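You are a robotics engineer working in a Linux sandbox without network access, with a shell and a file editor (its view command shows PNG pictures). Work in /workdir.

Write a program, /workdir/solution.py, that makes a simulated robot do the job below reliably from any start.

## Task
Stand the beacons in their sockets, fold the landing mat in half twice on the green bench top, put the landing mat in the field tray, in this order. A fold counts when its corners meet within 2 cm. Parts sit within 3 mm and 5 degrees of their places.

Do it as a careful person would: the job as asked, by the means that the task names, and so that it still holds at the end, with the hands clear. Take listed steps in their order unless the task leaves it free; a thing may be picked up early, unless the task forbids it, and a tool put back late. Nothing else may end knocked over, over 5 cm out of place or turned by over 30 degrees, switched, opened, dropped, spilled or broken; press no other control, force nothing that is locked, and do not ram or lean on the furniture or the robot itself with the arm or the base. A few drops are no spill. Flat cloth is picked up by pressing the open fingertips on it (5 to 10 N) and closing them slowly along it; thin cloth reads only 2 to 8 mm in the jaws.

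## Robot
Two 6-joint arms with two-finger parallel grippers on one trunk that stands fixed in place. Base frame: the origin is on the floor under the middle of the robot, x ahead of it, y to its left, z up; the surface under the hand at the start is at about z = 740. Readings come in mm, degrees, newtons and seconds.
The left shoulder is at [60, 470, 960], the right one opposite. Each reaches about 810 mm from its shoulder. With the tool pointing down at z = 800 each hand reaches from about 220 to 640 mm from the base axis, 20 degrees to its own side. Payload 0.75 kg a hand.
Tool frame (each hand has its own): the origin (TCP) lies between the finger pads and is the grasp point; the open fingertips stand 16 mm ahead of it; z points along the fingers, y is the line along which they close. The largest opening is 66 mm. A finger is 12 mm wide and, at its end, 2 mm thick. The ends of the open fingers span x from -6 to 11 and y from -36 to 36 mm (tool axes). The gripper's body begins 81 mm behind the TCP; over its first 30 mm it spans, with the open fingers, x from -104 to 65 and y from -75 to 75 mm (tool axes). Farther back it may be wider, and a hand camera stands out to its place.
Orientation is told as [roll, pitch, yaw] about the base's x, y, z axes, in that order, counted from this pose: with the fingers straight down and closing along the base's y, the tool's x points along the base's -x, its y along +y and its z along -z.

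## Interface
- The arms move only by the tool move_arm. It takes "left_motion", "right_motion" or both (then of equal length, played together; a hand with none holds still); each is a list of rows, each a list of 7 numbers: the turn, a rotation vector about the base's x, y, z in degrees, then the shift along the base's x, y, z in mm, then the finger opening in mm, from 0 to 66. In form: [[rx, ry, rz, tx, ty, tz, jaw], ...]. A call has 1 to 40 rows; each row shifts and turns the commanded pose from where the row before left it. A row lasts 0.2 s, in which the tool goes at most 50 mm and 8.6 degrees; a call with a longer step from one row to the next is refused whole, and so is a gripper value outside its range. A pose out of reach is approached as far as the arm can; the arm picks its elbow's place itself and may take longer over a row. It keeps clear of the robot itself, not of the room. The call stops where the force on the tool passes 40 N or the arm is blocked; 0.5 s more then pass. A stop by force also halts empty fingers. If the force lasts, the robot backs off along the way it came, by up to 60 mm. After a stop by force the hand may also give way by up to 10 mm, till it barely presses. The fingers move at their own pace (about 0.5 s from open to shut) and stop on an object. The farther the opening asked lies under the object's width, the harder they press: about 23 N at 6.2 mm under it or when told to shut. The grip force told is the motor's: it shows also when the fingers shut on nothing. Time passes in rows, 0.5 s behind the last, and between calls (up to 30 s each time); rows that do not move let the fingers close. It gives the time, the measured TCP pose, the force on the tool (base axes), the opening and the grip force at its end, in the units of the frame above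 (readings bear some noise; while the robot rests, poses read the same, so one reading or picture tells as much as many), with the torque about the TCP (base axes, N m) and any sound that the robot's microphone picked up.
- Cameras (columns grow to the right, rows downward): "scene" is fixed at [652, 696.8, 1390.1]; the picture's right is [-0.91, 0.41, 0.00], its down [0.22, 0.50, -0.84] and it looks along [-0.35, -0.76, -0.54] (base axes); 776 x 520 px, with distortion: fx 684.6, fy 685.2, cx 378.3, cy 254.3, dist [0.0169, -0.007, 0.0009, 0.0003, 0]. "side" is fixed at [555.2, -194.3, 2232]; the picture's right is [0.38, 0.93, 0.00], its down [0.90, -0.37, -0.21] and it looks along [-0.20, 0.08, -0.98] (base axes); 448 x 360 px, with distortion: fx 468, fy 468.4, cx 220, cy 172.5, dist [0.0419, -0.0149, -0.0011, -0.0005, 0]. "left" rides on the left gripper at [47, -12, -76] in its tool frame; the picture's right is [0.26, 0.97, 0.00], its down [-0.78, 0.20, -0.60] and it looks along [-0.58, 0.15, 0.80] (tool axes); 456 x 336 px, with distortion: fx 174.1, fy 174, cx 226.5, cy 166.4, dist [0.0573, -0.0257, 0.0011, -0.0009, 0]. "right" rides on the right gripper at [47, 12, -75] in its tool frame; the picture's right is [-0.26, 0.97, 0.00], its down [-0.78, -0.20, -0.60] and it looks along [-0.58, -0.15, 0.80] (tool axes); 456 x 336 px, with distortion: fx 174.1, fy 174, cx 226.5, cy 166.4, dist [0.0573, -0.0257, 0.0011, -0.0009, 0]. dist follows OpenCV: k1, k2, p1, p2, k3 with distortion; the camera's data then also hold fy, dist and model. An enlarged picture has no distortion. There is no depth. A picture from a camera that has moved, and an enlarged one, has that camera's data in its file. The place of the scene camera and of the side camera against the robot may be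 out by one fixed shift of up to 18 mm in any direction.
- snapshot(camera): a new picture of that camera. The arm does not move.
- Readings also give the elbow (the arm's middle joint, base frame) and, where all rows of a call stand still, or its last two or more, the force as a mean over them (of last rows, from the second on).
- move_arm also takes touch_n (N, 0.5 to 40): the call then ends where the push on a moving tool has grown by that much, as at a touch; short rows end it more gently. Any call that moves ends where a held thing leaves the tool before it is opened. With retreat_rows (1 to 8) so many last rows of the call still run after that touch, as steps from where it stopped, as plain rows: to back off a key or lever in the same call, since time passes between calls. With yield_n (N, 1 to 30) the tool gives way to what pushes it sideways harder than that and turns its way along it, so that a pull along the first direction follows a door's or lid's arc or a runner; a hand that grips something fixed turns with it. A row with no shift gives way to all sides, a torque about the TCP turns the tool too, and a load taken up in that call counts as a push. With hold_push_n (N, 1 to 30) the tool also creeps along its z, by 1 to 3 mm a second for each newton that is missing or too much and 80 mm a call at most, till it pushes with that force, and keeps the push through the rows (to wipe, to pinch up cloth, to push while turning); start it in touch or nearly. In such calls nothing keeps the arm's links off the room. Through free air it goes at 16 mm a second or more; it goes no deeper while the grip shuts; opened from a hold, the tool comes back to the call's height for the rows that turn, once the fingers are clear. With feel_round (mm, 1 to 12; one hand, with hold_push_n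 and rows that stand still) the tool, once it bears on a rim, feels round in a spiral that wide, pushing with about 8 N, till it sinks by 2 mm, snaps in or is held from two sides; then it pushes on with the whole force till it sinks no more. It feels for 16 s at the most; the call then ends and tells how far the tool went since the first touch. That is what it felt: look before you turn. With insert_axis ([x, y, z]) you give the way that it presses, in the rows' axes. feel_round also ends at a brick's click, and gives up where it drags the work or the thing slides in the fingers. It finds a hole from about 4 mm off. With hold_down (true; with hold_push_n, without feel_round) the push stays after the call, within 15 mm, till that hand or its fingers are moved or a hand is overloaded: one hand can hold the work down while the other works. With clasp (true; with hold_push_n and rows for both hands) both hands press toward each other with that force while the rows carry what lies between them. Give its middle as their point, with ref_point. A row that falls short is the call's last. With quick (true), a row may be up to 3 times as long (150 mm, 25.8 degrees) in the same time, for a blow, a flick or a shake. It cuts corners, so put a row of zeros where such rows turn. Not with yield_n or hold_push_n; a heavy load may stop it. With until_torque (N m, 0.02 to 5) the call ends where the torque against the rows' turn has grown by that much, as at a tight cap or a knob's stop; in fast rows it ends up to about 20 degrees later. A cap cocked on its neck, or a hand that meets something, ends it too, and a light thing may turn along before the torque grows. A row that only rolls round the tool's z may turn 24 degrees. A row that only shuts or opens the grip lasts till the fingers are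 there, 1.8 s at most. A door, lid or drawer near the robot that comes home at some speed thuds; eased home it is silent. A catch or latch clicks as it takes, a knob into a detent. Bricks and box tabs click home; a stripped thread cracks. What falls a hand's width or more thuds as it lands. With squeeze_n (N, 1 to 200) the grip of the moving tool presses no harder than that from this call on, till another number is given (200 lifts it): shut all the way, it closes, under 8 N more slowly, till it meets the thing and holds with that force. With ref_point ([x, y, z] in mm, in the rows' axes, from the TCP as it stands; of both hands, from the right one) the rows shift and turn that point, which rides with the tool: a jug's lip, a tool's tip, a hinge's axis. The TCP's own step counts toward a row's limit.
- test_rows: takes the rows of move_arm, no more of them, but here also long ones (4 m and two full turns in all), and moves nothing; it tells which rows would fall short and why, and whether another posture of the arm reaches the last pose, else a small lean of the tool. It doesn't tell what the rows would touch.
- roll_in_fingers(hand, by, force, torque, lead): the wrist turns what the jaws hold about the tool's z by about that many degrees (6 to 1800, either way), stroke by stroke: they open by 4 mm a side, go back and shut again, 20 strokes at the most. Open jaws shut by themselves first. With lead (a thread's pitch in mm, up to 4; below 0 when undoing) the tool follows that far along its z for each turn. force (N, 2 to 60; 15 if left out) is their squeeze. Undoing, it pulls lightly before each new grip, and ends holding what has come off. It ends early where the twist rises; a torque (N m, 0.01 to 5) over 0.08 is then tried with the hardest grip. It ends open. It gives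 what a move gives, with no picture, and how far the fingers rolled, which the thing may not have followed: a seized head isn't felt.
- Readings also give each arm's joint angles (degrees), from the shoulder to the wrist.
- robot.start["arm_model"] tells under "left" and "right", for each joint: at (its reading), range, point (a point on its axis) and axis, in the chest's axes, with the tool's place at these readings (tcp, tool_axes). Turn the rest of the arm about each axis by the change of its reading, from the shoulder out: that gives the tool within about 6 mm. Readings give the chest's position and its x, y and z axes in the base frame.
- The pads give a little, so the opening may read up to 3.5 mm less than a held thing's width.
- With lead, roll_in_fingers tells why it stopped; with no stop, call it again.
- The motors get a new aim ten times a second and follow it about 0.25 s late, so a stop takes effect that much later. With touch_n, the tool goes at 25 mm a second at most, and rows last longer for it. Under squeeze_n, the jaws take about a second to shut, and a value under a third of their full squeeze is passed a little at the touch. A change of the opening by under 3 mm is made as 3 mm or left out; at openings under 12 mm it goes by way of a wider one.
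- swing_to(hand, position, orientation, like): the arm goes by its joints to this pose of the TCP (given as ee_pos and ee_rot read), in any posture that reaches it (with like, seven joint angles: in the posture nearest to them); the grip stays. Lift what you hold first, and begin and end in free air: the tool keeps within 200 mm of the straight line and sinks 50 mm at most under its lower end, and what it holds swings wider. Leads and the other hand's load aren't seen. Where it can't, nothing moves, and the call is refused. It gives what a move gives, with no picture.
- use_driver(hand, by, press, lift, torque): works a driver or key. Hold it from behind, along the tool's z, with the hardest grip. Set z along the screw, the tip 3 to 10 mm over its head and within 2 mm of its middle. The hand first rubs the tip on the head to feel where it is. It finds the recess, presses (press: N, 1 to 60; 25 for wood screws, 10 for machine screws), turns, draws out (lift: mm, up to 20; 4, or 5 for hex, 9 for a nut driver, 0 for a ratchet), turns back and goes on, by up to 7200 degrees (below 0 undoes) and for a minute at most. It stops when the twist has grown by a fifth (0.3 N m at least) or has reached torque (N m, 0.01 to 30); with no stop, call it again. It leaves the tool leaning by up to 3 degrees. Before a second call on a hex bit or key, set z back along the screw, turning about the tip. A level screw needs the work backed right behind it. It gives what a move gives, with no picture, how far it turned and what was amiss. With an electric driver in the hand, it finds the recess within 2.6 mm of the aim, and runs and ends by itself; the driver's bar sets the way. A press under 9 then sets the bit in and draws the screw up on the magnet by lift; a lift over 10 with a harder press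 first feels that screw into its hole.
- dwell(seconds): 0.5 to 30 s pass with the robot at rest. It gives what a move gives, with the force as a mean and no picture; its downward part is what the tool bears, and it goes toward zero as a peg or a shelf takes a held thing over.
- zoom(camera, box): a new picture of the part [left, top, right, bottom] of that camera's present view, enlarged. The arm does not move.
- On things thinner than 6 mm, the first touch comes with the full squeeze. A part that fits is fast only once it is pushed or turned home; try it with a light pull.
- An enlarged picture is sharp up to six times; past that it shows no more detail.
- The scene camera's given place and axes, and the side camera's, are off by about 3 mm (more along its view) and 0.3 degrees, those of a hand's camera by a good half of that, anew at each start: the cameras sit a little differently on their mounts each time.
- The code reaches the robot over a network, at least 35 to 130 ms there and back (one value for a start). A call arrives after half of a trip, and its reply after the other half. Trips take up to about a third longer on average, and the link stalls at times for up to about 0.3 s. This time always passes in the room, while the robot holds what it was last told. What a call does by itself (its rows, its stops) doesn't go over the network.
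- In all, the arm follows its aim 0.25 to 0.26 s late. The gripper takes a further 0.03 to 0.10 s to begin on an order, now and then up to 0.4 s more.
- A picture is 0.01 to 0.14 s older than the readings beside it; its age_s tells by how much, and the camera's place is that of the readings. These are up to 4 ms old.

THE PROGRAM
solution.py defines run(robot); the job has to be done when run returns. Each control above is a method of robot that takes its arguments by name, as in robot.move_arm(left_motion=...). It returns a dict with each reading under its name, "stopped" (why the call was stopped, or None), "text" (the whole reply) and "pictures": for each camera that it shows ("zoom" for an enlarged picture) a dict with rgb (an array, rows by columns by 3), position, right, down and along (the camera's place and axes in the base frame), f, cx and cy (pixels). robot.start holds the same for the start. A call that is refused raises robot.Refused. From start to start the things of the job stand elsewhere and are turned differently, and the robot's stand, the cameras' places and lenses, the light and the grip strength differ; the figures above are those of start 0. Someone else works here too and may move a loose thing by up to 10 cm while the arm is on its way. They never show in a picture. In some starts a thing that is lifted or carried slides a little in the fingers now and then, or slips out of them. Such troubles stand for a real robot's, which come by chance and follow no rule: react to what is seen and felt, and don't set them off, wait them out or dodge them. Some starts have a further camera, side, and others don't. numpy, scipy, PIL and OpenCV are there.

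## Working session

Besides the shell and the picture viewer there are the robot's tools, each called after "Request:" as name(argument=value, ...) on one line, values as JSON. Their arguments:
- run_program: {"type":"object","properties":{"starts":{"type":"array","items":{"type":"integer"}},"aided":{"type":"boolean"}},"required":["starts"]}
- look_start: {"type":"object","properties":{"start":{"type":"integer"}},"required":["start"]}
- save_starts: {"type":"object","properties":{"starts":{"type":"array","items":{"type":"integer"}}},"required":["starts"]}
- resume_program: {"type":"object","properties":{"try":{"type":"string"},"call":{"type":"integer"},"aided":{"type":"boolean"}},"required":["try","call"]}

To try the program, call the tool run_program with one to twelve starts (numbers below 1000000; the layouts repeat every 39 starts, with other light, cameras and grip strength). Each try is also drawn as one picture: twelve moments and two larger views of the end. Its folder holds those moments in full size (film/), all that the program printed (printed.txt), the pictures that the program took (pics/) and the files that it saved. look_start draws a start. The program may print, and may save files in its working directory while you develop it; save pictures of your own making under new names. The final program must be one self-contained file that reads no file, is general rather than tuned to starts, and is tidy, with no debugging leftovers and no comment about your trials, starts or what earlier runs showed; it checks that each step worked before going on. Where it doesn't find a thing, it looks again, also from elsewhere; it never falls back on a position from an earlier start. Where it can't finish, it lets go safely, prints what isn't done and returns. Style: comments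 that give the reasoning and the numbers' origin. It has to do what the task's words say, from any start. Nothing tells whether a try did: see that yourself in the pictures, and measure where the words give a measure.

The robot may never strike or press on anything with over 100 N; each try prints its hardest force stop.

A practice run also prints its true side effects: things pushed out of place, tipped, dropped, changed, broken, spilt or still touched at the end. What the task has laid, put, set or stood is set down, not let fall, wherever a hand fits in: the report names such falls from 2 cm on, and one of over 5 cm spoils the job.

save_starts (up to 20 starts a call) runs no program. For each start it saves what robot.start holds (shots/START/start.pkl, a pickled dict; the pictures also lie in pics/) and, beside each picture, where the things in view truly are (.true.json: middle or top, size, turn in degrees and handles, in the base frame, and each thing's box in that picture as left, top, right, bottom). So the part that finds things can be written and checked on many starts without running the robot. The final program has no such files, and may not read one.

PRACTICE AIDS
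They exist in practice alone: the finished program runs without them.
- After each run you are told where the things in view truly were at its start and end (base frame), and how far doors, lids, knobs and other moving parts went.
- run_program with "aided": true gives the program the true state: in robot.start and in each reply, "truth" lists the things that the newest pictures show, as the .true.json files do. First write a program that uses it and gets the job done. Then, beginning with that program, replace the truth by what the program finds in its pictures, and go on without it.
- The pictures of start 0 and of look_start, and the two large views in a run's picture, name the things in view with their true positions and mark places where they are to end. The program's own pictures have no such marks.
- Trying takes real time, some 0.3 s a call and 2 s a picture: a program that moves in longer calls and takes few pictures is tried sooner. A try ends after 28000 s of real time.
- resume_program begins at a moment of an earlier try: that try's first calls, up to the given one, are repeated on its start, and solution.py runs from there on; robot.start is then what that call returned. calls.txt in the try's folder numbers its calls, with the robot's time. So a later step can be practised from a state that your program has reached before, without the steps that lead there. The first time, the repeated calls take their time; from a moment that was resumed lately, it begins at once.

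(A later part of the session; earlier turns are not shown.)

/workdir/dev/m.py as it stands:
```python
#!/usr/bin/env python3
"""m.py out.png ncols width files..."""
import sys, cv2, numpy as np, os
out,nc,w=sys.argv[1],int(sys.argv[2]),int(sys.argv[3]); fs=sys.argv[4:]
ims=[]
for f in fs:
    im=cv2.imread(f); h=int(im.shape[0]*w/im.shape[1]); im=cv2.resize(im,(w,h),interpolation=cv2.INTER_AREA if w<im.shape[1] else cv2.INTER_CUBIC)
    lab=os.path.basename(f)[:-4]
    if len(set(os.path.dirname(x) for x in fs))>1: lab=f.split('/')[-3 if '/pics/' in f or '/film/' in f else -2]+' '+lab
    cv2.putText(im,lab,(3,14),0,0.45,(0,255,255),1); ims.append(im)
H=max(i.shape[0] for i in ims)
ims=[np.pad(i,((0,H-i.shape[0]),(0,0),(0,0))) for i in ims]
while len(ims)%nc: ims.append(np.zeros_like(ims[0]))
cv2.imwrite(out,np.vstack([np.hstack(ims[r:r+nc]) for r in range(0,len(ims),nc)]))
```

Request:
run_program(starts=[1,5,7,10,11,14,17,19,20,24,26,35], aided=true)

```text
start 1: the program ran to its end; ended at 149 s after 136 calls; force stops 0; side effects: none; picture: runs/017_start1/film.png
truly, at the start (base frame, mm): landing beacon middle [468.0, -121.0, 769.0], turned 71.0 degrees; landing beacon middle [392.0, -150.0, 769.0], turned -169.0 degrees; landing beacon middle [476.0, -273.0, 769.0], turned -33.0 degrees; landing mat middle [494.0, 86.0, 746.0], its own corners [[301.0, 219.0, 740.0], [343.0, -115.0, 753.0], [621.0, 99.0, 741.0], [659.0, 259.0, 740.0]], 81% lying open; green bench top top [548.0, -120.0, 740.0], turned -90.0 degrees; field tray top [426.0, -445.0, 744.0], turned -90.0 degrees; field tray middle [399.0, -445.0, 754.0], turned -90.0 degrees
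truly, at the end (base frame, mm): landing beacon middle [468.0, -121.0, 769.0], turned 71.0 degrees; landing beacon middle [392.0, -150.0, 769.0], turned -169.0 degrees; landing beacon middle [476.0, -273.0, 769.0], turned -33.0 degrees; landing mat middle [434.0, 123.0, 745.0], its own corners [[297.0, 236.0, 743.0], [354.0, -60.0, 744.0], [564.0, 145.0, 741.0], [545.0, 294.0, 743.0]], 69% lying open; green bench top top [548.0, -120.0, 740.0], turned -90.0 degrees; field tray top [426.0, -445.0, 744.0], turned -90.0 degrees; field tray middle [399.0, -445.0, 754.0], turned -90.0 degrees

start 5: the program ran to its end; ended at 140 s after 133 calls; force stops 0; side effects: none; picture: runs/017_start5/film.png
truly, at the start (base frame, mm): landing beacon middle [367.0, -181.0, 769.0], turned -42.0 degrees; landing beacon middle [456.0, -305.0, 769.0], turned -67.0 degrees; landing beacon middle [582.0, -232.0, 769.0], turned 104.0 degrees; landing mat middle [465.0, 95.0, 746.0], its own corners [[283.0, 242.0, 740.0], [300.0, -95.0, 753.0], [592.0, 98.0, 741.0], [642.0, 254.0, 740.0]], 82% lying open; green bench top top [548.0, -170.0, 740.0], turned -90.0 degrees; field tray top [426.0, -495.0, 744.0], turned -90.0 degrees; field tray middle [399.0, -495.0, 754.0], turned -90.0 degrees
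truly, at the end (base frame, mm): landing beacon middle [367.0, -181.0, 769.0], turned -42.0 degrees; landing beacon middle [456.0, -305.0, 769.0], turned -67.0 degrees; landing beacon middle [582.0, -232.0, 769.0], turned 104.0 degrees; landing mat middle [420.0, 152.0, 745.0], its own corners [[281.0, 284.0, 740.0], [321.0, -39.0, 757.0], [549.0, 168.0, 741.0], [543.0, 329.0, 742.0]], 72% lying open; green bench top top [548.0, -170.0, 740.0], turned -90.0 degrees; field tray top [426.0, -495.0, 744.0], turned -90.0 degrees; field tray middle [399.0, -495.0, 754.0], turned -90.0 degrees

start 7: the program ran to its end; ended at 147 s after 132 calls; force stops 0; side effects: none; picture: runs/017_start7/film.png
truly, at the start (base frame, mm): landing beacon middle [272.0, -239.0, 769.0], turned 27.0 degrees; landing beacon middle [366.0, -99.0, 769.0], turned -70.0 degrees; landing beacon middle [423.0, -178.0, 769.0], turned 81.0 degrees; landing mat middle [480.0, 147.0, 746.0], its own corners [[300.0, 297.0, 740.0], [312.0, -40.0, 753.0], [608.0, 149.0, 741.0], [660.0, 304.0, 740.0]], 81% lying open; green bench top top [548.0, -120.0, 740.0], turned -90.0 degrees; field tray top [426.0, -445.0, 744.0], turned -90.0 degrees; field tray middle [399.0, -445.0, 754.0], turned -90.0 degrees
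truly, at the end (base frame, mm): landing beacon middle [272.0, -239.0, 769.0], turned 27.0 degrees; landing beacon middle [366.0, -99.0, 769.0], turned -70.0 degrees; landing beacon middle [423.0, -178.0, 769.0], turned 81.0 degrees; landing mat middle [439.0, 205.0, 744.0], its own corners [[308.0, 357.0, 741.0], [330.0, 25.0, 740.0], [641.0, 63.0, 740.0], [559.0, 373.0, 748.0]], 83% lying open; green bench top top [548.0, -120.0, 740.0], turned -90.0 degrees; field tray top [426.0, -445.0, 744.0], turned -90.0 degrees; field tray middle [399.0, -445.0, 754.0], turned -90.0 degrees

start 10: the program ran to its end; ended at 130 s after 128 calls; force stops 0; side effects: none; picture: runs/017_start10/film.png
truly, at the start (base frame, mm): landing beacon middle [255.0, -115.0, 769.0], turned 94.0 degrees; landing beacon middle [442.0, -183.0, 769.0], turned -176.0 degrees; landing beacon middle [318.0, -227.0, 769.0], turned -79.0 degrees; landing mat middle [477.0, 141.0, 746.0], its own corners [[345.0, 335.0, 740.0], [264.0, 8.0, 752.0], [601.0, 107.0, 741.0], [693.0, 244.0, 740.0]], 82% lying open; green bench top top [548.0, -120.0, 740.0], turned -90.0 degrees; field tray top [426.0, -445.0, 744.0], turned -90.0 degrees; field tray middle [399.0, -445.0, 754.0], turned -90.0 degrees
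truly, at the end (base frame, mm): landing beacon middle [255.0, -115.0, 769.0], turned 94.0 degrees; landing beacon middle [442.0, -183.0, 769.0], turned -176.0 degrees; landing beacon middle [318.0, -227.0, 769.0], turned -79.0 degrees; landing mat middle [485.0, 197.0, 746.0], its own corners [[399.0, 371.0, 742.0], [326.0, 54.0, 761.0], [610.0, 163.0, 741.0], [646.0, 322.0, 745.0]], 71% lying open; green bench top top [548.0, -120.0, 740.0], turned -90.0 degrees; field tray top [426.0, -445.0, 744.0], turned -90.0 degrees; field tray middle [399.0, -445.0, 754.0], turned -90.0 degrees

start 11: the program ran to its end; ended at 132 s after 130 calls; force stops 0; side effects: none; picture: runs/017_start11/film.png
truly, at the start (base frame, mm): landing beacon middle [335.0, -239.0, 769.0], turned 69.0 degrees; landing beacon middle [434.0, -226.0, 769.0], turned 67.0 degrees; landing beacon middle [502.0, -154.0, 769.0], turned 67.0 degrees; landing mat middle [448.0, 129.0, 746.0], its own corners [[281.0, 293.0, 740.0], [266.0, -44.0, 751.0], [574.0, 120.0, 741.0], [640.0, 271.0, 740.0]], 82% lying open; green bench top top [548.0, -120.0, 740.0], turned -90.0 degrees; field tray top [426.0, -445.0, 744.0], turned -90.0 degrees; field tray middle [399.0, -445.0, 754.0], turned -90.0 degrees
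truly, at the end (base frame, mm): landing beacon middle [335.0, -239.0, 769.0], turned 69.0 degrees; landing beacon middle [434.0, -226.0, 769.0], turned 67.0 degrees; landing beacon middle [502.0, -154.0, 769.0], turned 67.0 degrees; landing mat middle [408.0, 159.0, 744.0], its own corners [[279.0, 309.0, 744.0], [279.0, -23.0, 741.0], [608.0, 9.0, 740.0], [536.0, 316.0, 748.0]], 84% lying open; green bench top top [548.0, -120.0, 740.0], turned -90.0 degrees; field tray top [426.0, -445.0, 744.0], turned -90.0 degrees; field tray middle [399.0, -445.0, 754.0], turned -90.0 degrees

start 14: the program ran to its end; ended at 134 s after 132 calls; force stops 0; side effects: none; picture: runs/017_start14/film.png
truly, at the start (base frame, mm): landing beacon middle [407.0, -307.0, 769.0], turned -122.0 degrees; landing beacon middle [339.0, -234.0, 769.0], turned -28.0 degrees; landing beacon middle [316.0, -157.0, 769.0], turned 126.0 degrees; landing mat middle [469.0, 65.0, 746.0], its own corners [[307.0, 235.0, 740.0], [281.0, -102.0, 751.0], [596.0, 51.0, 741.0], [665.0, 204.0, 740.0]], 82% lying open; green bench top top [548.0, -170.0, 740.0], turned -90.0 degrees; field tray top [426.0, -495.0, 744.0], turned -90.0 degrees; field tray middle [399.0, -495.0, 754.0], turned -90.0 degrees
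truly, at the end (base frame, mm): landing beacon middle [407.0, -307.0, 769.0], turned -122.0 degrees; landing beacon middle [339.0, -234.0, 769.0], turned -28.0 degrees; landing beacon middle [367.0, -166.0, 769.0], turned 128.0 degrees; landing mat middle [436.0, 108.0, 744.0], its own corners [[306.0, 264.0, 740.0], [339.0, -52.0, 744.0], [628.0, -45.0, 740.0], [564.0, 267.0, 740.0]], 80% lying open; green bench top top [548.0, -170.0, 740.0], turned -90.0 degrees; field tray top [426.0, -495.0, 744.0], turned -90.0 degrees; field tray middle [399.0, -495.0, 754.0], turned -90.0 degrees

start 17: the program ran to its end; ended at 164 s after 136 calls; force stops 0; side effects: none; picture: runs/017_start17/film.png
truly, at the start (base frame, mm): landing beacon middle [424.0, -99.0, 769.0], turned 54.0 degrees; landing beacon middle [465.0, -223.0, 769.0], turned 15.0 degrees; landing beacon middle [271.0, -117.0, 769.0], turned -71.0 degrees; landing mat middle [494.0, 101.0, 746.0], its own corners [[324.0, 262.0, 740.0], [314.0, -74.0, 753.0], [621.0, 95.0, 741.0], [683.0, 245.0, 740.0]], 81% lying open; green bench top top [548.0, -120.0, 740.0], turned -90.0 degrees; field tray top [426.0, -445.0, 744.0], turned -90.0 degrees; field tray middle [399.0, -445.0, 754.0], turned -90.0 degrees
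truly, at the end (base frame, mm): landing beacon middle [424.0, -99.0, 769.0], turned 54.0 degrees; landing beacon middle [465.0, -223.0, 769.0], turned 15.0 degrees; landing beacon middle [271.0, -117.0, 769.0], turned -71.0 degrees; landing mat middle [449.0, 172.0, 745.0], its own corners [[316.0, 314.0, 742.0], [329.0, -19.0, 741.0], [590.0, 170.0, 741.0], [575.0, 344.0, 744.0]], 72% lying open; green bench top top [548.0, -120.0, 740.0], turned -90.0 degrees; field tray top [426.0, -445.0, 744.0], turned -90.0 degrees; field tray middle [399.0, -445.0, 754.0], turned -90.0 degrees

start 19: the program ran to its end; ended at 144 s after 127 calls; force stops 0; side effects: none; picture: runs/017_start19/film.png
truly, at the start (base frame, mm): landing beacon middle [316.0, -177.0, 769.0], turned -125.0 degrees; landing beacon middle [485.0, -252.0, 769.0], turned 173.0 degrees; landing beacon middle [488.0, -166.0, 769.0], turned -165.0 degrees; landing mat middle [478.0, 93.0, 746.0], its own corners [[282.0, 221.0, 740.0], [333.0, -113.0, 753.0], [604.0, 109.0, 741.0], [638.0, 269.0, 740.0]], 81% lying open; green bench top top [548.0, -120.0, 740.0], turned -90.0 degrees; field tray top [426.0, -445.0, 744.0], turned -90.0 degrees; field tray middle [399.0, -445.0, 754.0], turned -90.0 degrees
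truly, at the end (base frame, mm): landing beacon middle [316.0, -177.0, 769.0], turned -125.0 degrees; landing beacon middle [485.0, -252.0, 769.0], turned 173.0 degrees; landing beacon middle [488.0, -166.0, 769.0], turned -165.0 degrees; landing mat middle [434.0, 112.0, 743.0], its own corners [[290.0, 253.0, 741.0], [315.0, -77.0, 751.0], [642.0, -25.0, 740.0], [555.0, 302.0, 740.0]], 87% lying open; green bench top top [548.0, -120.0, 740.0], turned -90.0 degrees; field tray top [426.0, -445.0, 744.0], turned -90.0 degrees; field tray middle [399.0, -445.0, 754.0], turned -90.0 degrees

start 20: the program ran to its end; ended at 137 s after 133 calls; force stops 0; side effects: none; picture: runs/017_start20/film.png
truly, at the start (base frame, mm): landing beacon middle [581.0, -246.0, 769.0], turned 111.0 degrees; landing beacon middle [480.0, -294.0, 769.0], turned 92.0 degrees; landing beacon middle [421.0, -218.0, 769.0], turned 106.0 degrees; landing mat middle [477.0, 102.0, 746.0], its own corners [[311.0, 267.0, 740.0], [294.0, -69.0, 752.0], [604.0, 93.0, 741.0], [670.0, 243.0, 740.0]], 82% lying open; green bench top top [548.0, -170.0, 740.0], turned -90.0 degrees; field tray top [426.0, -495.0, 744.0], turned -90.0 degrees; field tray middle [399.0, -495.0, 754.0], turned -90.0 degrees
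truly, at the end (base frame, mm): landing beacon middle [581.0, -246.0, 769.0], turned 111.0 degrees; landing beacon middle [480.0, -294.0, 769.0], turned 92.0 degrees; landing beacon middle [421.0, -218.0, 769.0], turned 106.0 degrees; landing mat middle [433.0, 166.0, 744.0], its own corners [[317.0, 312.0, 749.0], [299.0, -11.0, 745.0], [634.0, 22.0, 740.0], [549.0, 326.0, 740.0]], 84% lying open; green bench top top [548.0, -170.0, 740.0], turned -90.0 degrees; field tray top [426.0, -495.0, 744.0], turned -90.0 degrees; field tray middle [399.0, -495.0, 754.0], turned -90.0 degrees

start 24: the program ran to its end; ended at 148 s after 129 calls; force stops 0; side effects: none; picture: runs/017_start24/film.png
truly, at the start (base frame, mm): landing beacon middle [364.0, -251.0, 769.0], turned 166.0 degrees; landing beacon middle [421.0, -139.0, 769.0], turned 14.0 degrees; landing beacon middle [504.0, -220.0, 769.0], turned 31.0 degrees; landing mat middle [472.0, 88.0, 746.0], its own corners [[341.0, 282.0, 740.0], [258.0, -44.0, 752.0], [594.0, 55.0, 741.0], [688.0, 189.0, 740.0]], 81% lying open; green bench top top [548.0, -120.0, 740.0], turned -90.0 degrees; field tray top [426.0, -445.0, 744.0], turned -90.0 degrees; field tray middle [399.0, -445.0, 754.0], turned -90.0 degrees
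truly, at the end (base frame, mm): landing beacon middle [364.0, -251.0, 769.0], turned 166.0 degrees; landing beacon middle [421.0, -139.0, 769.0], turned 14.0 degrees; landing beacon middle [504.0, -220.0, 769.0], turned 31.0 degrees; landing mat middle [469.0, 130.0, 744.0], its own corners [[388.0, 304.0, 740.0], [324.0, -6.0, 740.0], [618.0, -65.0, 740.0], [629.0, 255.0, 740.0]], 80% lying open; green bench top top [548.0, -120.0, 740.0], turned -90.0 degrees; field tray top [426.0, -445.0, 744.0], turned -90.0 degrees; field tray middle [399.0, -445.0, 754.0], turned -90.0 degrees

start 26: the program ran to its end; ended at 137 s after 133 calls; force stops 0; side effects: none; picture: runs/017_start26/film.png
truly, at the start (base frame, mm): landing beacon middle [483.0, -104.0, 769.0], turned 145.0 degrees; landing beacon middle [377.0, -205.0, 769.0], turned -46.0 degrees; landing beacon middle [603.0, -201.0, 769.0], turned -132.0 degrees; landing mat middle [473.0, 113.0, 746.0], its own corners [[334.0, 302.0, 740.0], [265.0, -28.0, 753.0], [598.0, 84.0, 741.0], [685.0, 223.0, 740.0]], 82% lying open; green bench top top [548.0, -120.0, 740.0], turned -90.0 degrees; field tray top [426.0, -445.0, 744.0], turned -90.0 degrees; field tray middle [399.0, -445.0, 754.0], turned -90.0 degrees
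truly, at the end (base frame, mm): landing beacon middle [483.0, -104.0, 769.0], turned 145.0 degrees; landing beacon middle [377.0, -205.0, 769.0], turned -46.0 degrees; landing beacon middle [603.0, -201.0, 769.0], turned -132.0 degrees; landing mat middle [468.0, 165.0, 744.0], its own corners [[379.0, 343.0, 746.0], [316.0, 19.0, 740.0], [626.0, -26.0, 740.0], [630.0, 288.0, 754.0]], 83% lying open; green bench top top [548.0, -120.0, 740.0], turned -90.0 degrees; field tray top [426.0, -445.0, 744.0], turned -90.0 degrees; field tray middle [399.0, -445.0, 754.0], turned -90.0 degrees

start 35: the program ran to its end; ended at 138 s after 123 calls; force stops 0; side effects: none; picture: runs/017_start35/film.png
truly, at the start (base frame, mm): landing beacon middle [477.0, -139.0, 769.0], turned -94.0 degrees; landing beacon middle [385.0, -165.0, 769.0], turned -13.0 degrees; landing beacon middle [539.0, -211.0, 769.0], turned -110.0 degrees; landing mat middle [426.0, 104.0, 746.0], its own corners [[261.0, 271.0, 740.0], [242.0, -67.0, 753.0], [554.0, 95.0, 741.0], [620.0, 244.0, 740.0]], 81% lying open; green bench top top [548.0, -120.0, 740.0], turned -90.0 degrees; field tray top [426.0, -445.0, 744.0], turned -90.0 degrees; field tray middle [399.0, -445.0, 754.0], turned -90.0 degrees
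truly, at the end (base frame, mm): landing beacon middle [477.0, -139.0, 769.0], turned -94.0 degrees; landing beacon middle [385.0, -165.0, 769.0], turned -13.0 degrees; landing beacon middle [539.0, -211.0, 769.0], turned -110.0 degrees; landing mat middle [391.0, 138.0, 745.0], its own corners [[294.0, 296.0, 740.0], [262.0, -29.0, 741.0], [518.0, 129.0, 741.0], [541.0, 298.0, 740.0]], 71% lying open; green bench top top [548.0, -120.0, 740.0], turned -90.0 degrees; field tray top [426.0, -445.0, 744.0], turned -90.0 degrees; field tray middle [399.0, -445.0, 754.0], turned -90.0 degrees
```

```bash
cd /workdir; grep -h "^P " runs/017_*/log.txt | sort -k5,5 -k3,3n -k4,4n | awk '{k=$5" "$3" "$4; a[k]=a[k]"  "$2":"$7"/g"$9"/"$11} END{for(k in a) print k, a[k]}' | sort; grep -H "^R " runs/017_*/log.txt | sed 's/runs.017_start//; s/.log.txt:R//; s/, /,/g' | sort -k2,2 -k3,3n -k4,4n
```

```text
A 42 -5   c0:1.3/g32.9/0.1  c0again:1.9/g29.4/0.2  c1:1.5/g32.6/-0.1  c3:1.5/g33.1/0.0  mid:1.6/g32.7/0.3
A 42 4   c0:1.8/g20.7/0.2  c0again:1.7/g3.5/0.5  c1:1.8/g23.4/0.8  c3:1.6/g32.8/0.1  mid:1.8/g5.6/0.2
A 50 -5   c0:0.0/g25.5/0.4  c0again:1.8/g3.4/0.1  c1:1.4/g32.6/0.3  c3:1.6/g29.3/0.7  mid:1.8/g20.9/0.4
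A 50 4   c0:1.6/g33.7/0.3  c0again:1.8/g2.9/0.8  c1:1.8/g32.6/0.2  c3:1.7/g31.9/0.0  mid:1.6/g33.1/-0.0
A 58 -5   c0:1.6/g28.4/0.0  c0again:1.8/g33.1/0.6  c1:1.5/g21.5/0.1  c3:0.0/g17.8/0.5  mid:1.6/g4.6/0.3
A 58 4   c0:1.7/g32.6/0.3  c0again:1.9/g32.5/0.4  c1:1.6/g3.4/0.2  c3:1.8/g21.7/0.1  mid:1.7/g33.2/0.5
B 42 -5   c0:0.0/g4.8/-0.1  c0again:0.0/g25.4/0.4  c1:1.6/g20.5/0.3  c3:1.8/g19.9/0.7  mid:0.0/g24.0/0.2
B 42 4   c0:1.5/g19.2/0.8  c0again:1.8/g19.9/0.3  c1:1.6/g19.7/0.9  c3:1.9/g20.4/0.2  mid:1.5/g19.9/0.1
B 50 -5   c0:0.0/g25.9/0.4  c0again:1.8/g21.0/-0.0  c1:1.7/g19.3/0.6  c3:0.0/g8.8/0.3  mid:1.8/g22.3/0.3
B 50 4   c0:1.9/g19.7/0.4  c0again:2.1/g3.1/0.0  c1:1.7/g20.3/0.5  c3:1.8/g20.0/0.2  mid:1.6/g17.4/0.5
B 58 -5   c0:0.0/g25.9/0.2  c0again:1.9/g19.6/0.3  c1:1.8/g2.6/-0.0  c3:1.8/g17.6/0.8  mid:1.9/g19.9/0.4
B 58 4   c0:1.6/g20.0/0.4  c0again:1.8/g19.7/0.4  c1:1.6/g16.9/0.2  c3:1.8/g21.0/0.5  mid:1.8/g18.0/0.3
19 c0 42 -5 B False inv closed [0,3,0] before [7,0,1] after [7,0,1] len03 320
5 c0 42 -5 A True plain closed [3,16,0] before [1,17,4] after [10,16,1] len03 316
1 c0 42 4 A True plain closed [-7,12,0] before [-6,1,0] after [-1,6,0] len03 321
17 c0 42 4 B True inv closed [-7,6,0] before [-7,5,0] after [6,10,2] len03 321
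10 c0 50 -5 A False inv closed [4,17,0] before [7,16,1] after [7,16,1] len03 322
24 c0 50 -5 B False plain closed [4,13,0] before [4,11,1] after [4,11,1] len03 313
20 c0 50 4 B True plain closed [2,16,1] before [3,15,5] after [6,15,8] len03 312
7 c0 50 4 A True inv closed [-1,12,0] before [-1,12,0] after [11,14,0] len03 314
14 c0 58 -5 A True plain closed [1,13,0] before [2,12,2] after [13,12,0] len03 307
35 c0 58 -5 B False inv closed [9,16,0] before [17,13,3] after [17,13,3] len03 305
11 c0 58 4 A True plain closed [1,8,0] before [1,8,5] after [7,8,1] len03 311
26 c0 58 4 B True inv closed [-4,6,1] before [-4,6,1] after [-5,9,5] len03 302
14 c0again 42 -5 A True plain closed [2,12,0] before [1,12,1] after [19,12,0] len03 258
35 c0again 42 -5 B False inv closed [15,19,0] before [17,16,0] after [17,16,0] len03 247
11 c0again 42 4 A True plain closed [1,10,6] before [1,10,9] after [9,11,4] len03 257
26 c0again 42 4 B True inv closed [-5,5,4] before [-4,5,5] after [-6,8,6] len03 257
19 c0again 50 -5 A True inv closed [3,4,0] before [3,5,0] after [23,7,1] len03 269
5 c0again 50 -5 B True plain closed [8,17,0] before [5,16,0] after [23,16,0] len03 266
1 c0again 50 4 B True plain closed [-6,10,1] before [-6,10,6] after [-1,12,3] len03 255
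17 c0again 50 4 A True inv closed [-9,6,4] before [-9,5,4] after [-2,12,2] len03 261
10 c0again 58 -5 B True inv closed [9,18,0] before [8,19,0] after [27,19,2] len03 252
24 c0again 58 -5 A True plain closed [7,15,0] before [6,15,2] after [19,15,0] len03 246
20 c0again 58 4 A True plain closed [4,14,10] before [3,14,15] after [21,18,9] len03 232
7 c0again 58 4 B True inv closed [-3,9,2] before [-3,9,2] after [6,13,1] len03 252
20 c1 42 -5 A True inv closed [11,8,0] before [12,6,0] after [32,2,5] len03 309
7 c1 42 -5 B True plain closed [5,15,0] before [5,15,1] after [10,16,0] len03 322
19 c1 42 4 A True plain closed [-2,17,14] before [-2,17,19] after [11,18,14] len03 321
5 c1 42 4 B True inv closed [-3,-6,18] before [-3,-6,18] after [0,0,15] len03 316
11 c1 50 -5 B True inv closed [4,15,0] before [6,16,0] after [31,14,1] len03 310
26 c1 50 -5 A True plain closed [-1,24,0] before [-1,24,2] after [5,19,0] len03 308
10 c1 50 4 B True plain closed [-3,4,18] before [-4,0,25] after [-2,5,21] len03 322
24 c1 50 4 A True inv closed [-2,7,1] before [-2,7,0] after [-10,14,0] len03 317
1 c1 58 -5 A True inv closed [-5,0,0] before [-5,0,0] after [21,1,4] len03 322
17 c1 58 -5 B True plain closed [-6,23,0] before [-5,24,4] after [3,24,0] len03 326
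14 c1 58 4 B True inv closed [-7,-2,3] before [-7,-2,3] after [-20,4,4] len03 311
35 c1 58 4 A True plain closed [7,9,0] before [6,9,13] after [8,12,0] len03 305
10 c3 42 -5 A True inv closed [16,-6,0] before [16,-5,0] after [27,-4,0] len03 295
24 c3 42 -5 B True plain closed [21,-4,0] before [23,-6,0] after [29,-6,0] len03 293
20 c3 42 4 B True plain closed [3,-5,2] before [3,-6,8] after [15,-5,0] len03 297
7 c3 42 4 A True inv closed [-2,-11,6] before [-1,-11,6] after [-5,-10,9] len03 317
14 c3 50 -5 A True plain closed [13,-6,0] before [12,-8,0] after [17,-7,0] len03 292
35 c3 50 -5 B False inv closed [9,-7,0] before [9,-16,0] after [9,-16,0] len03 302
11 c3 50 4 A True plain closed [1,-8,9] before [1,-8,10] after [11,-10,9] len03 295
26 c3 50 4 B True inv closed [-7,-7,15] before [-6,-6,16] after [-8,-8,14] len03 298
19 c3 58 -5 A False inv closed [-3,-14,0] before [-2,-12,0] after [-3,-21,0] len03 317
5 c3 58 -5 B True plain closed [13,-10,0] before [11,-11,2] after [23,-12,0] len03 314
1 c3 58 4 B True plain closed [1,-12,0] before [2,-12,13] after [21,-10,2] len03 314
17 c3 58 4 A True inv closed [4,-9,0] before [6,-12,0] after [30,-11,3] len03 315
```

```bash
cd /workdir/runs && python3 ../dev/m.py ../view/a.png 4 440 $(for s in 1 17 20 7 11 26 5 14; do ls 017_start$s/*_c0_e.png; done) $(for s in 19 5 10 24; do ls 017_start$s/*_c1_b.png; done) $(for s in 19 5 10 24; do ls 017_start$s/*_c1_e.png; done)
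```

```text
(no output)
```

View /workdir/view/a.png

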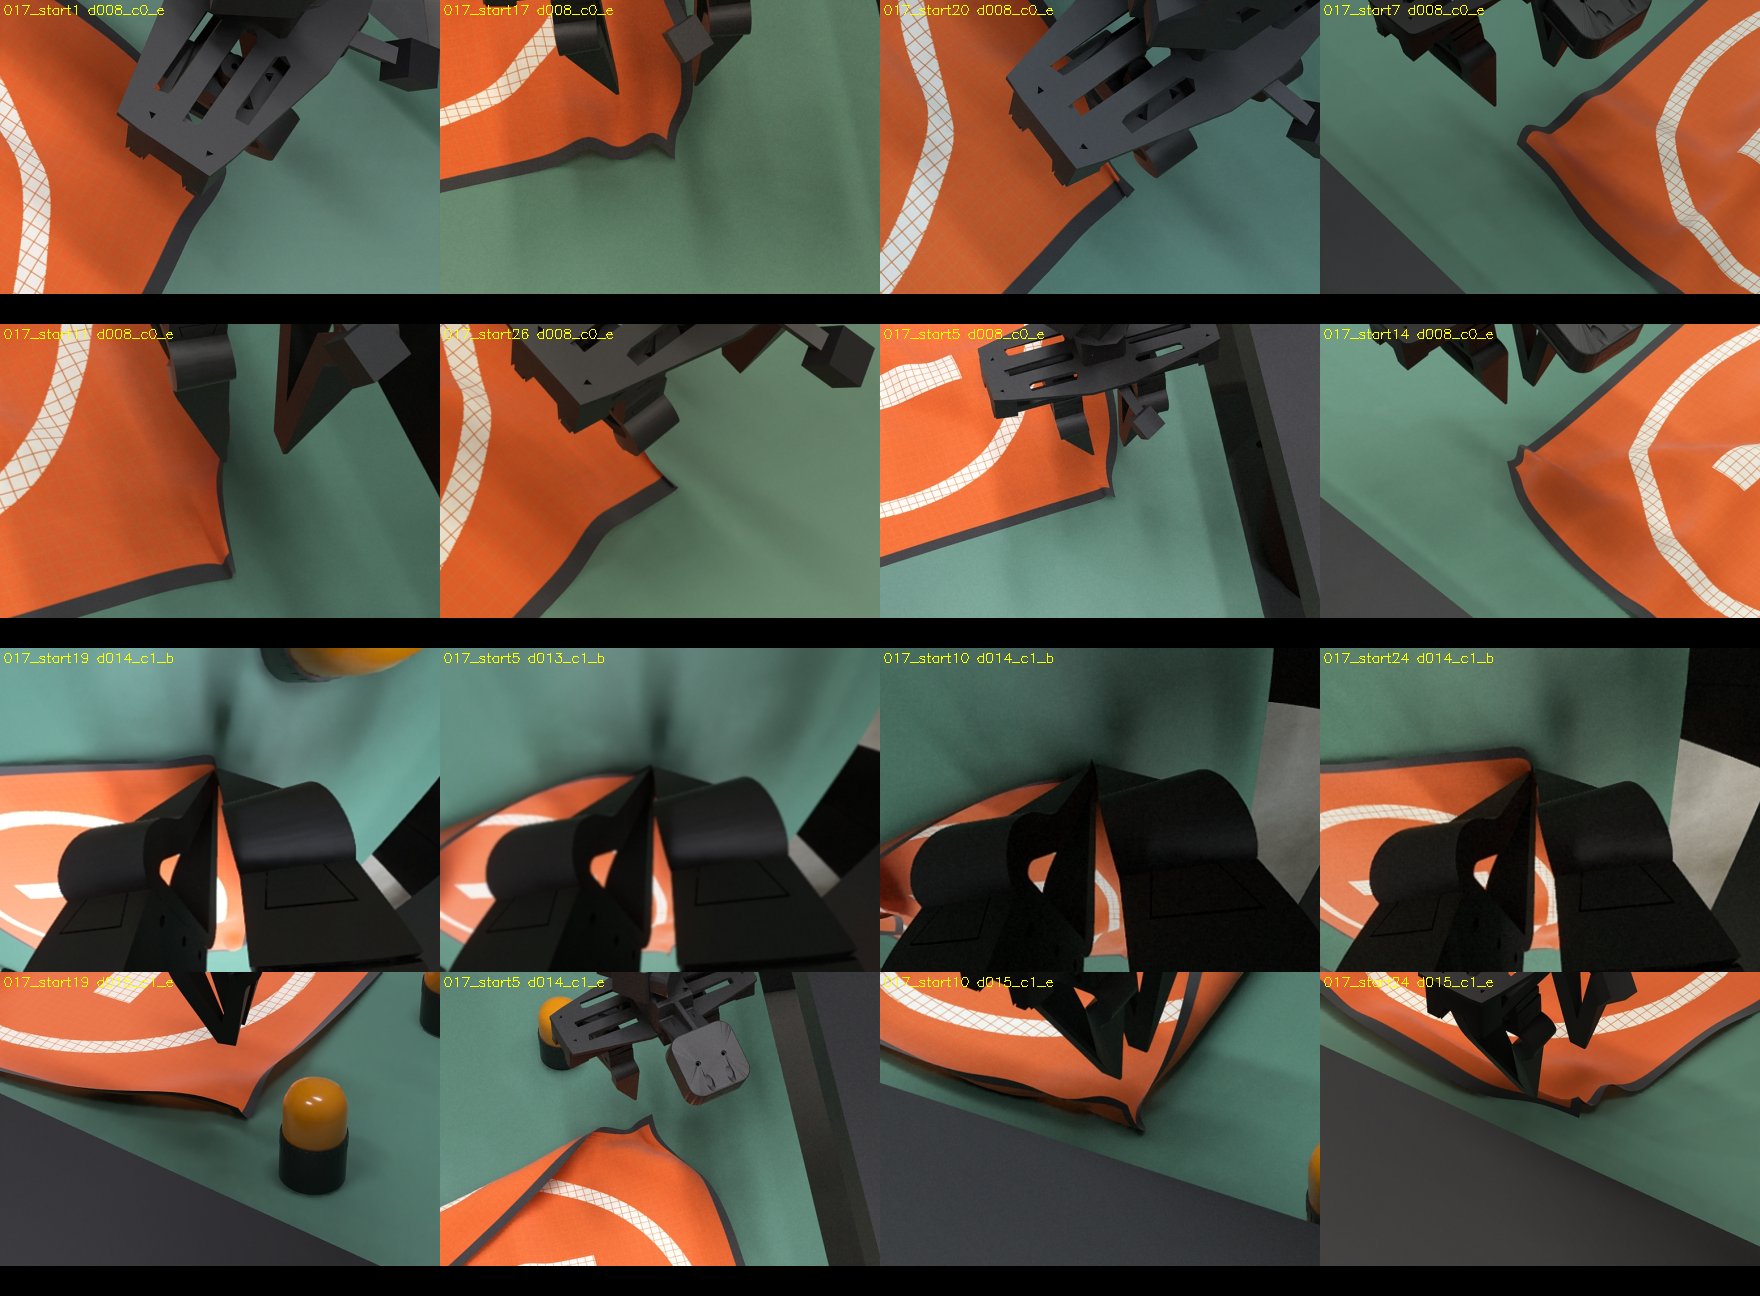

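```bash
cd /workdir && wc -l src/*.py dev/*.py && cat build.py
```

```text
    48 src/05_dev.py
   136 src/10_geometry.py
   239 src/20_vision.py
   152 src/22_kit.py
    64 src/25_mat.py
   151 src/30_rig.py
    82 src/35_room.py
   184 src/40_beacons.py
    13 dev/after.py
    66 dev/base0.py
    47 dev/c0.py
    78 dev/c1.py
    12 dev/cam.py
    29 dev/camerr.py
     3 dev/col.py
    12 dev/e1.py
    56 dev/e10.py
    54 dev/e11.py
    23 dev/e2.py
    20 dev/e3.py
    15 dev/e4.py
    58 dev/e5.py
    14 dev/e6.py
    26 dev/e7.py
    73 dev/e8.py
   107 dev/e9.py
    22 dev/kin.py
  1056 dev/lib.py
    14 dev/m.py
    27 dev/mont.py
     3 dev/pio.py
    48 dev/search.py
    36 dev/study.py
    18 dev/summ.py
    11 dev/t_b.py
    20 dev/t_kit.py
    13 dev/t_mat.py
    15 dev/t_tray.py
   110 dev/vis0.py
  3155 total
#!/usr/bin/env python3
"""build.py [final] [extra files]: joins src/ into solution.py"""
import sys, glob, re
final = 'final' in sys.argv
extra = [a for a in sys.argv[1:] if a.endswith('.py')]
out = ''
for f in sorted(glob.glob('/workdir/src/*.py')):
    if final and '_dev' in f: continue
    out += open(f).read()
for f in extra: out += '\n\n' + open(f).read()
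if final: out = ''.join(l for l in out.splitlines(True) if '#DEV' not in l)
dest = '/workdir/dev/lib.py' if 'lib' in sys.argv else '/workdir/solution.py'
open(dest, 'w').write(out); compile(out, dest, 'exec'); print(dest, len(out.splitlines()), 'lines')
```

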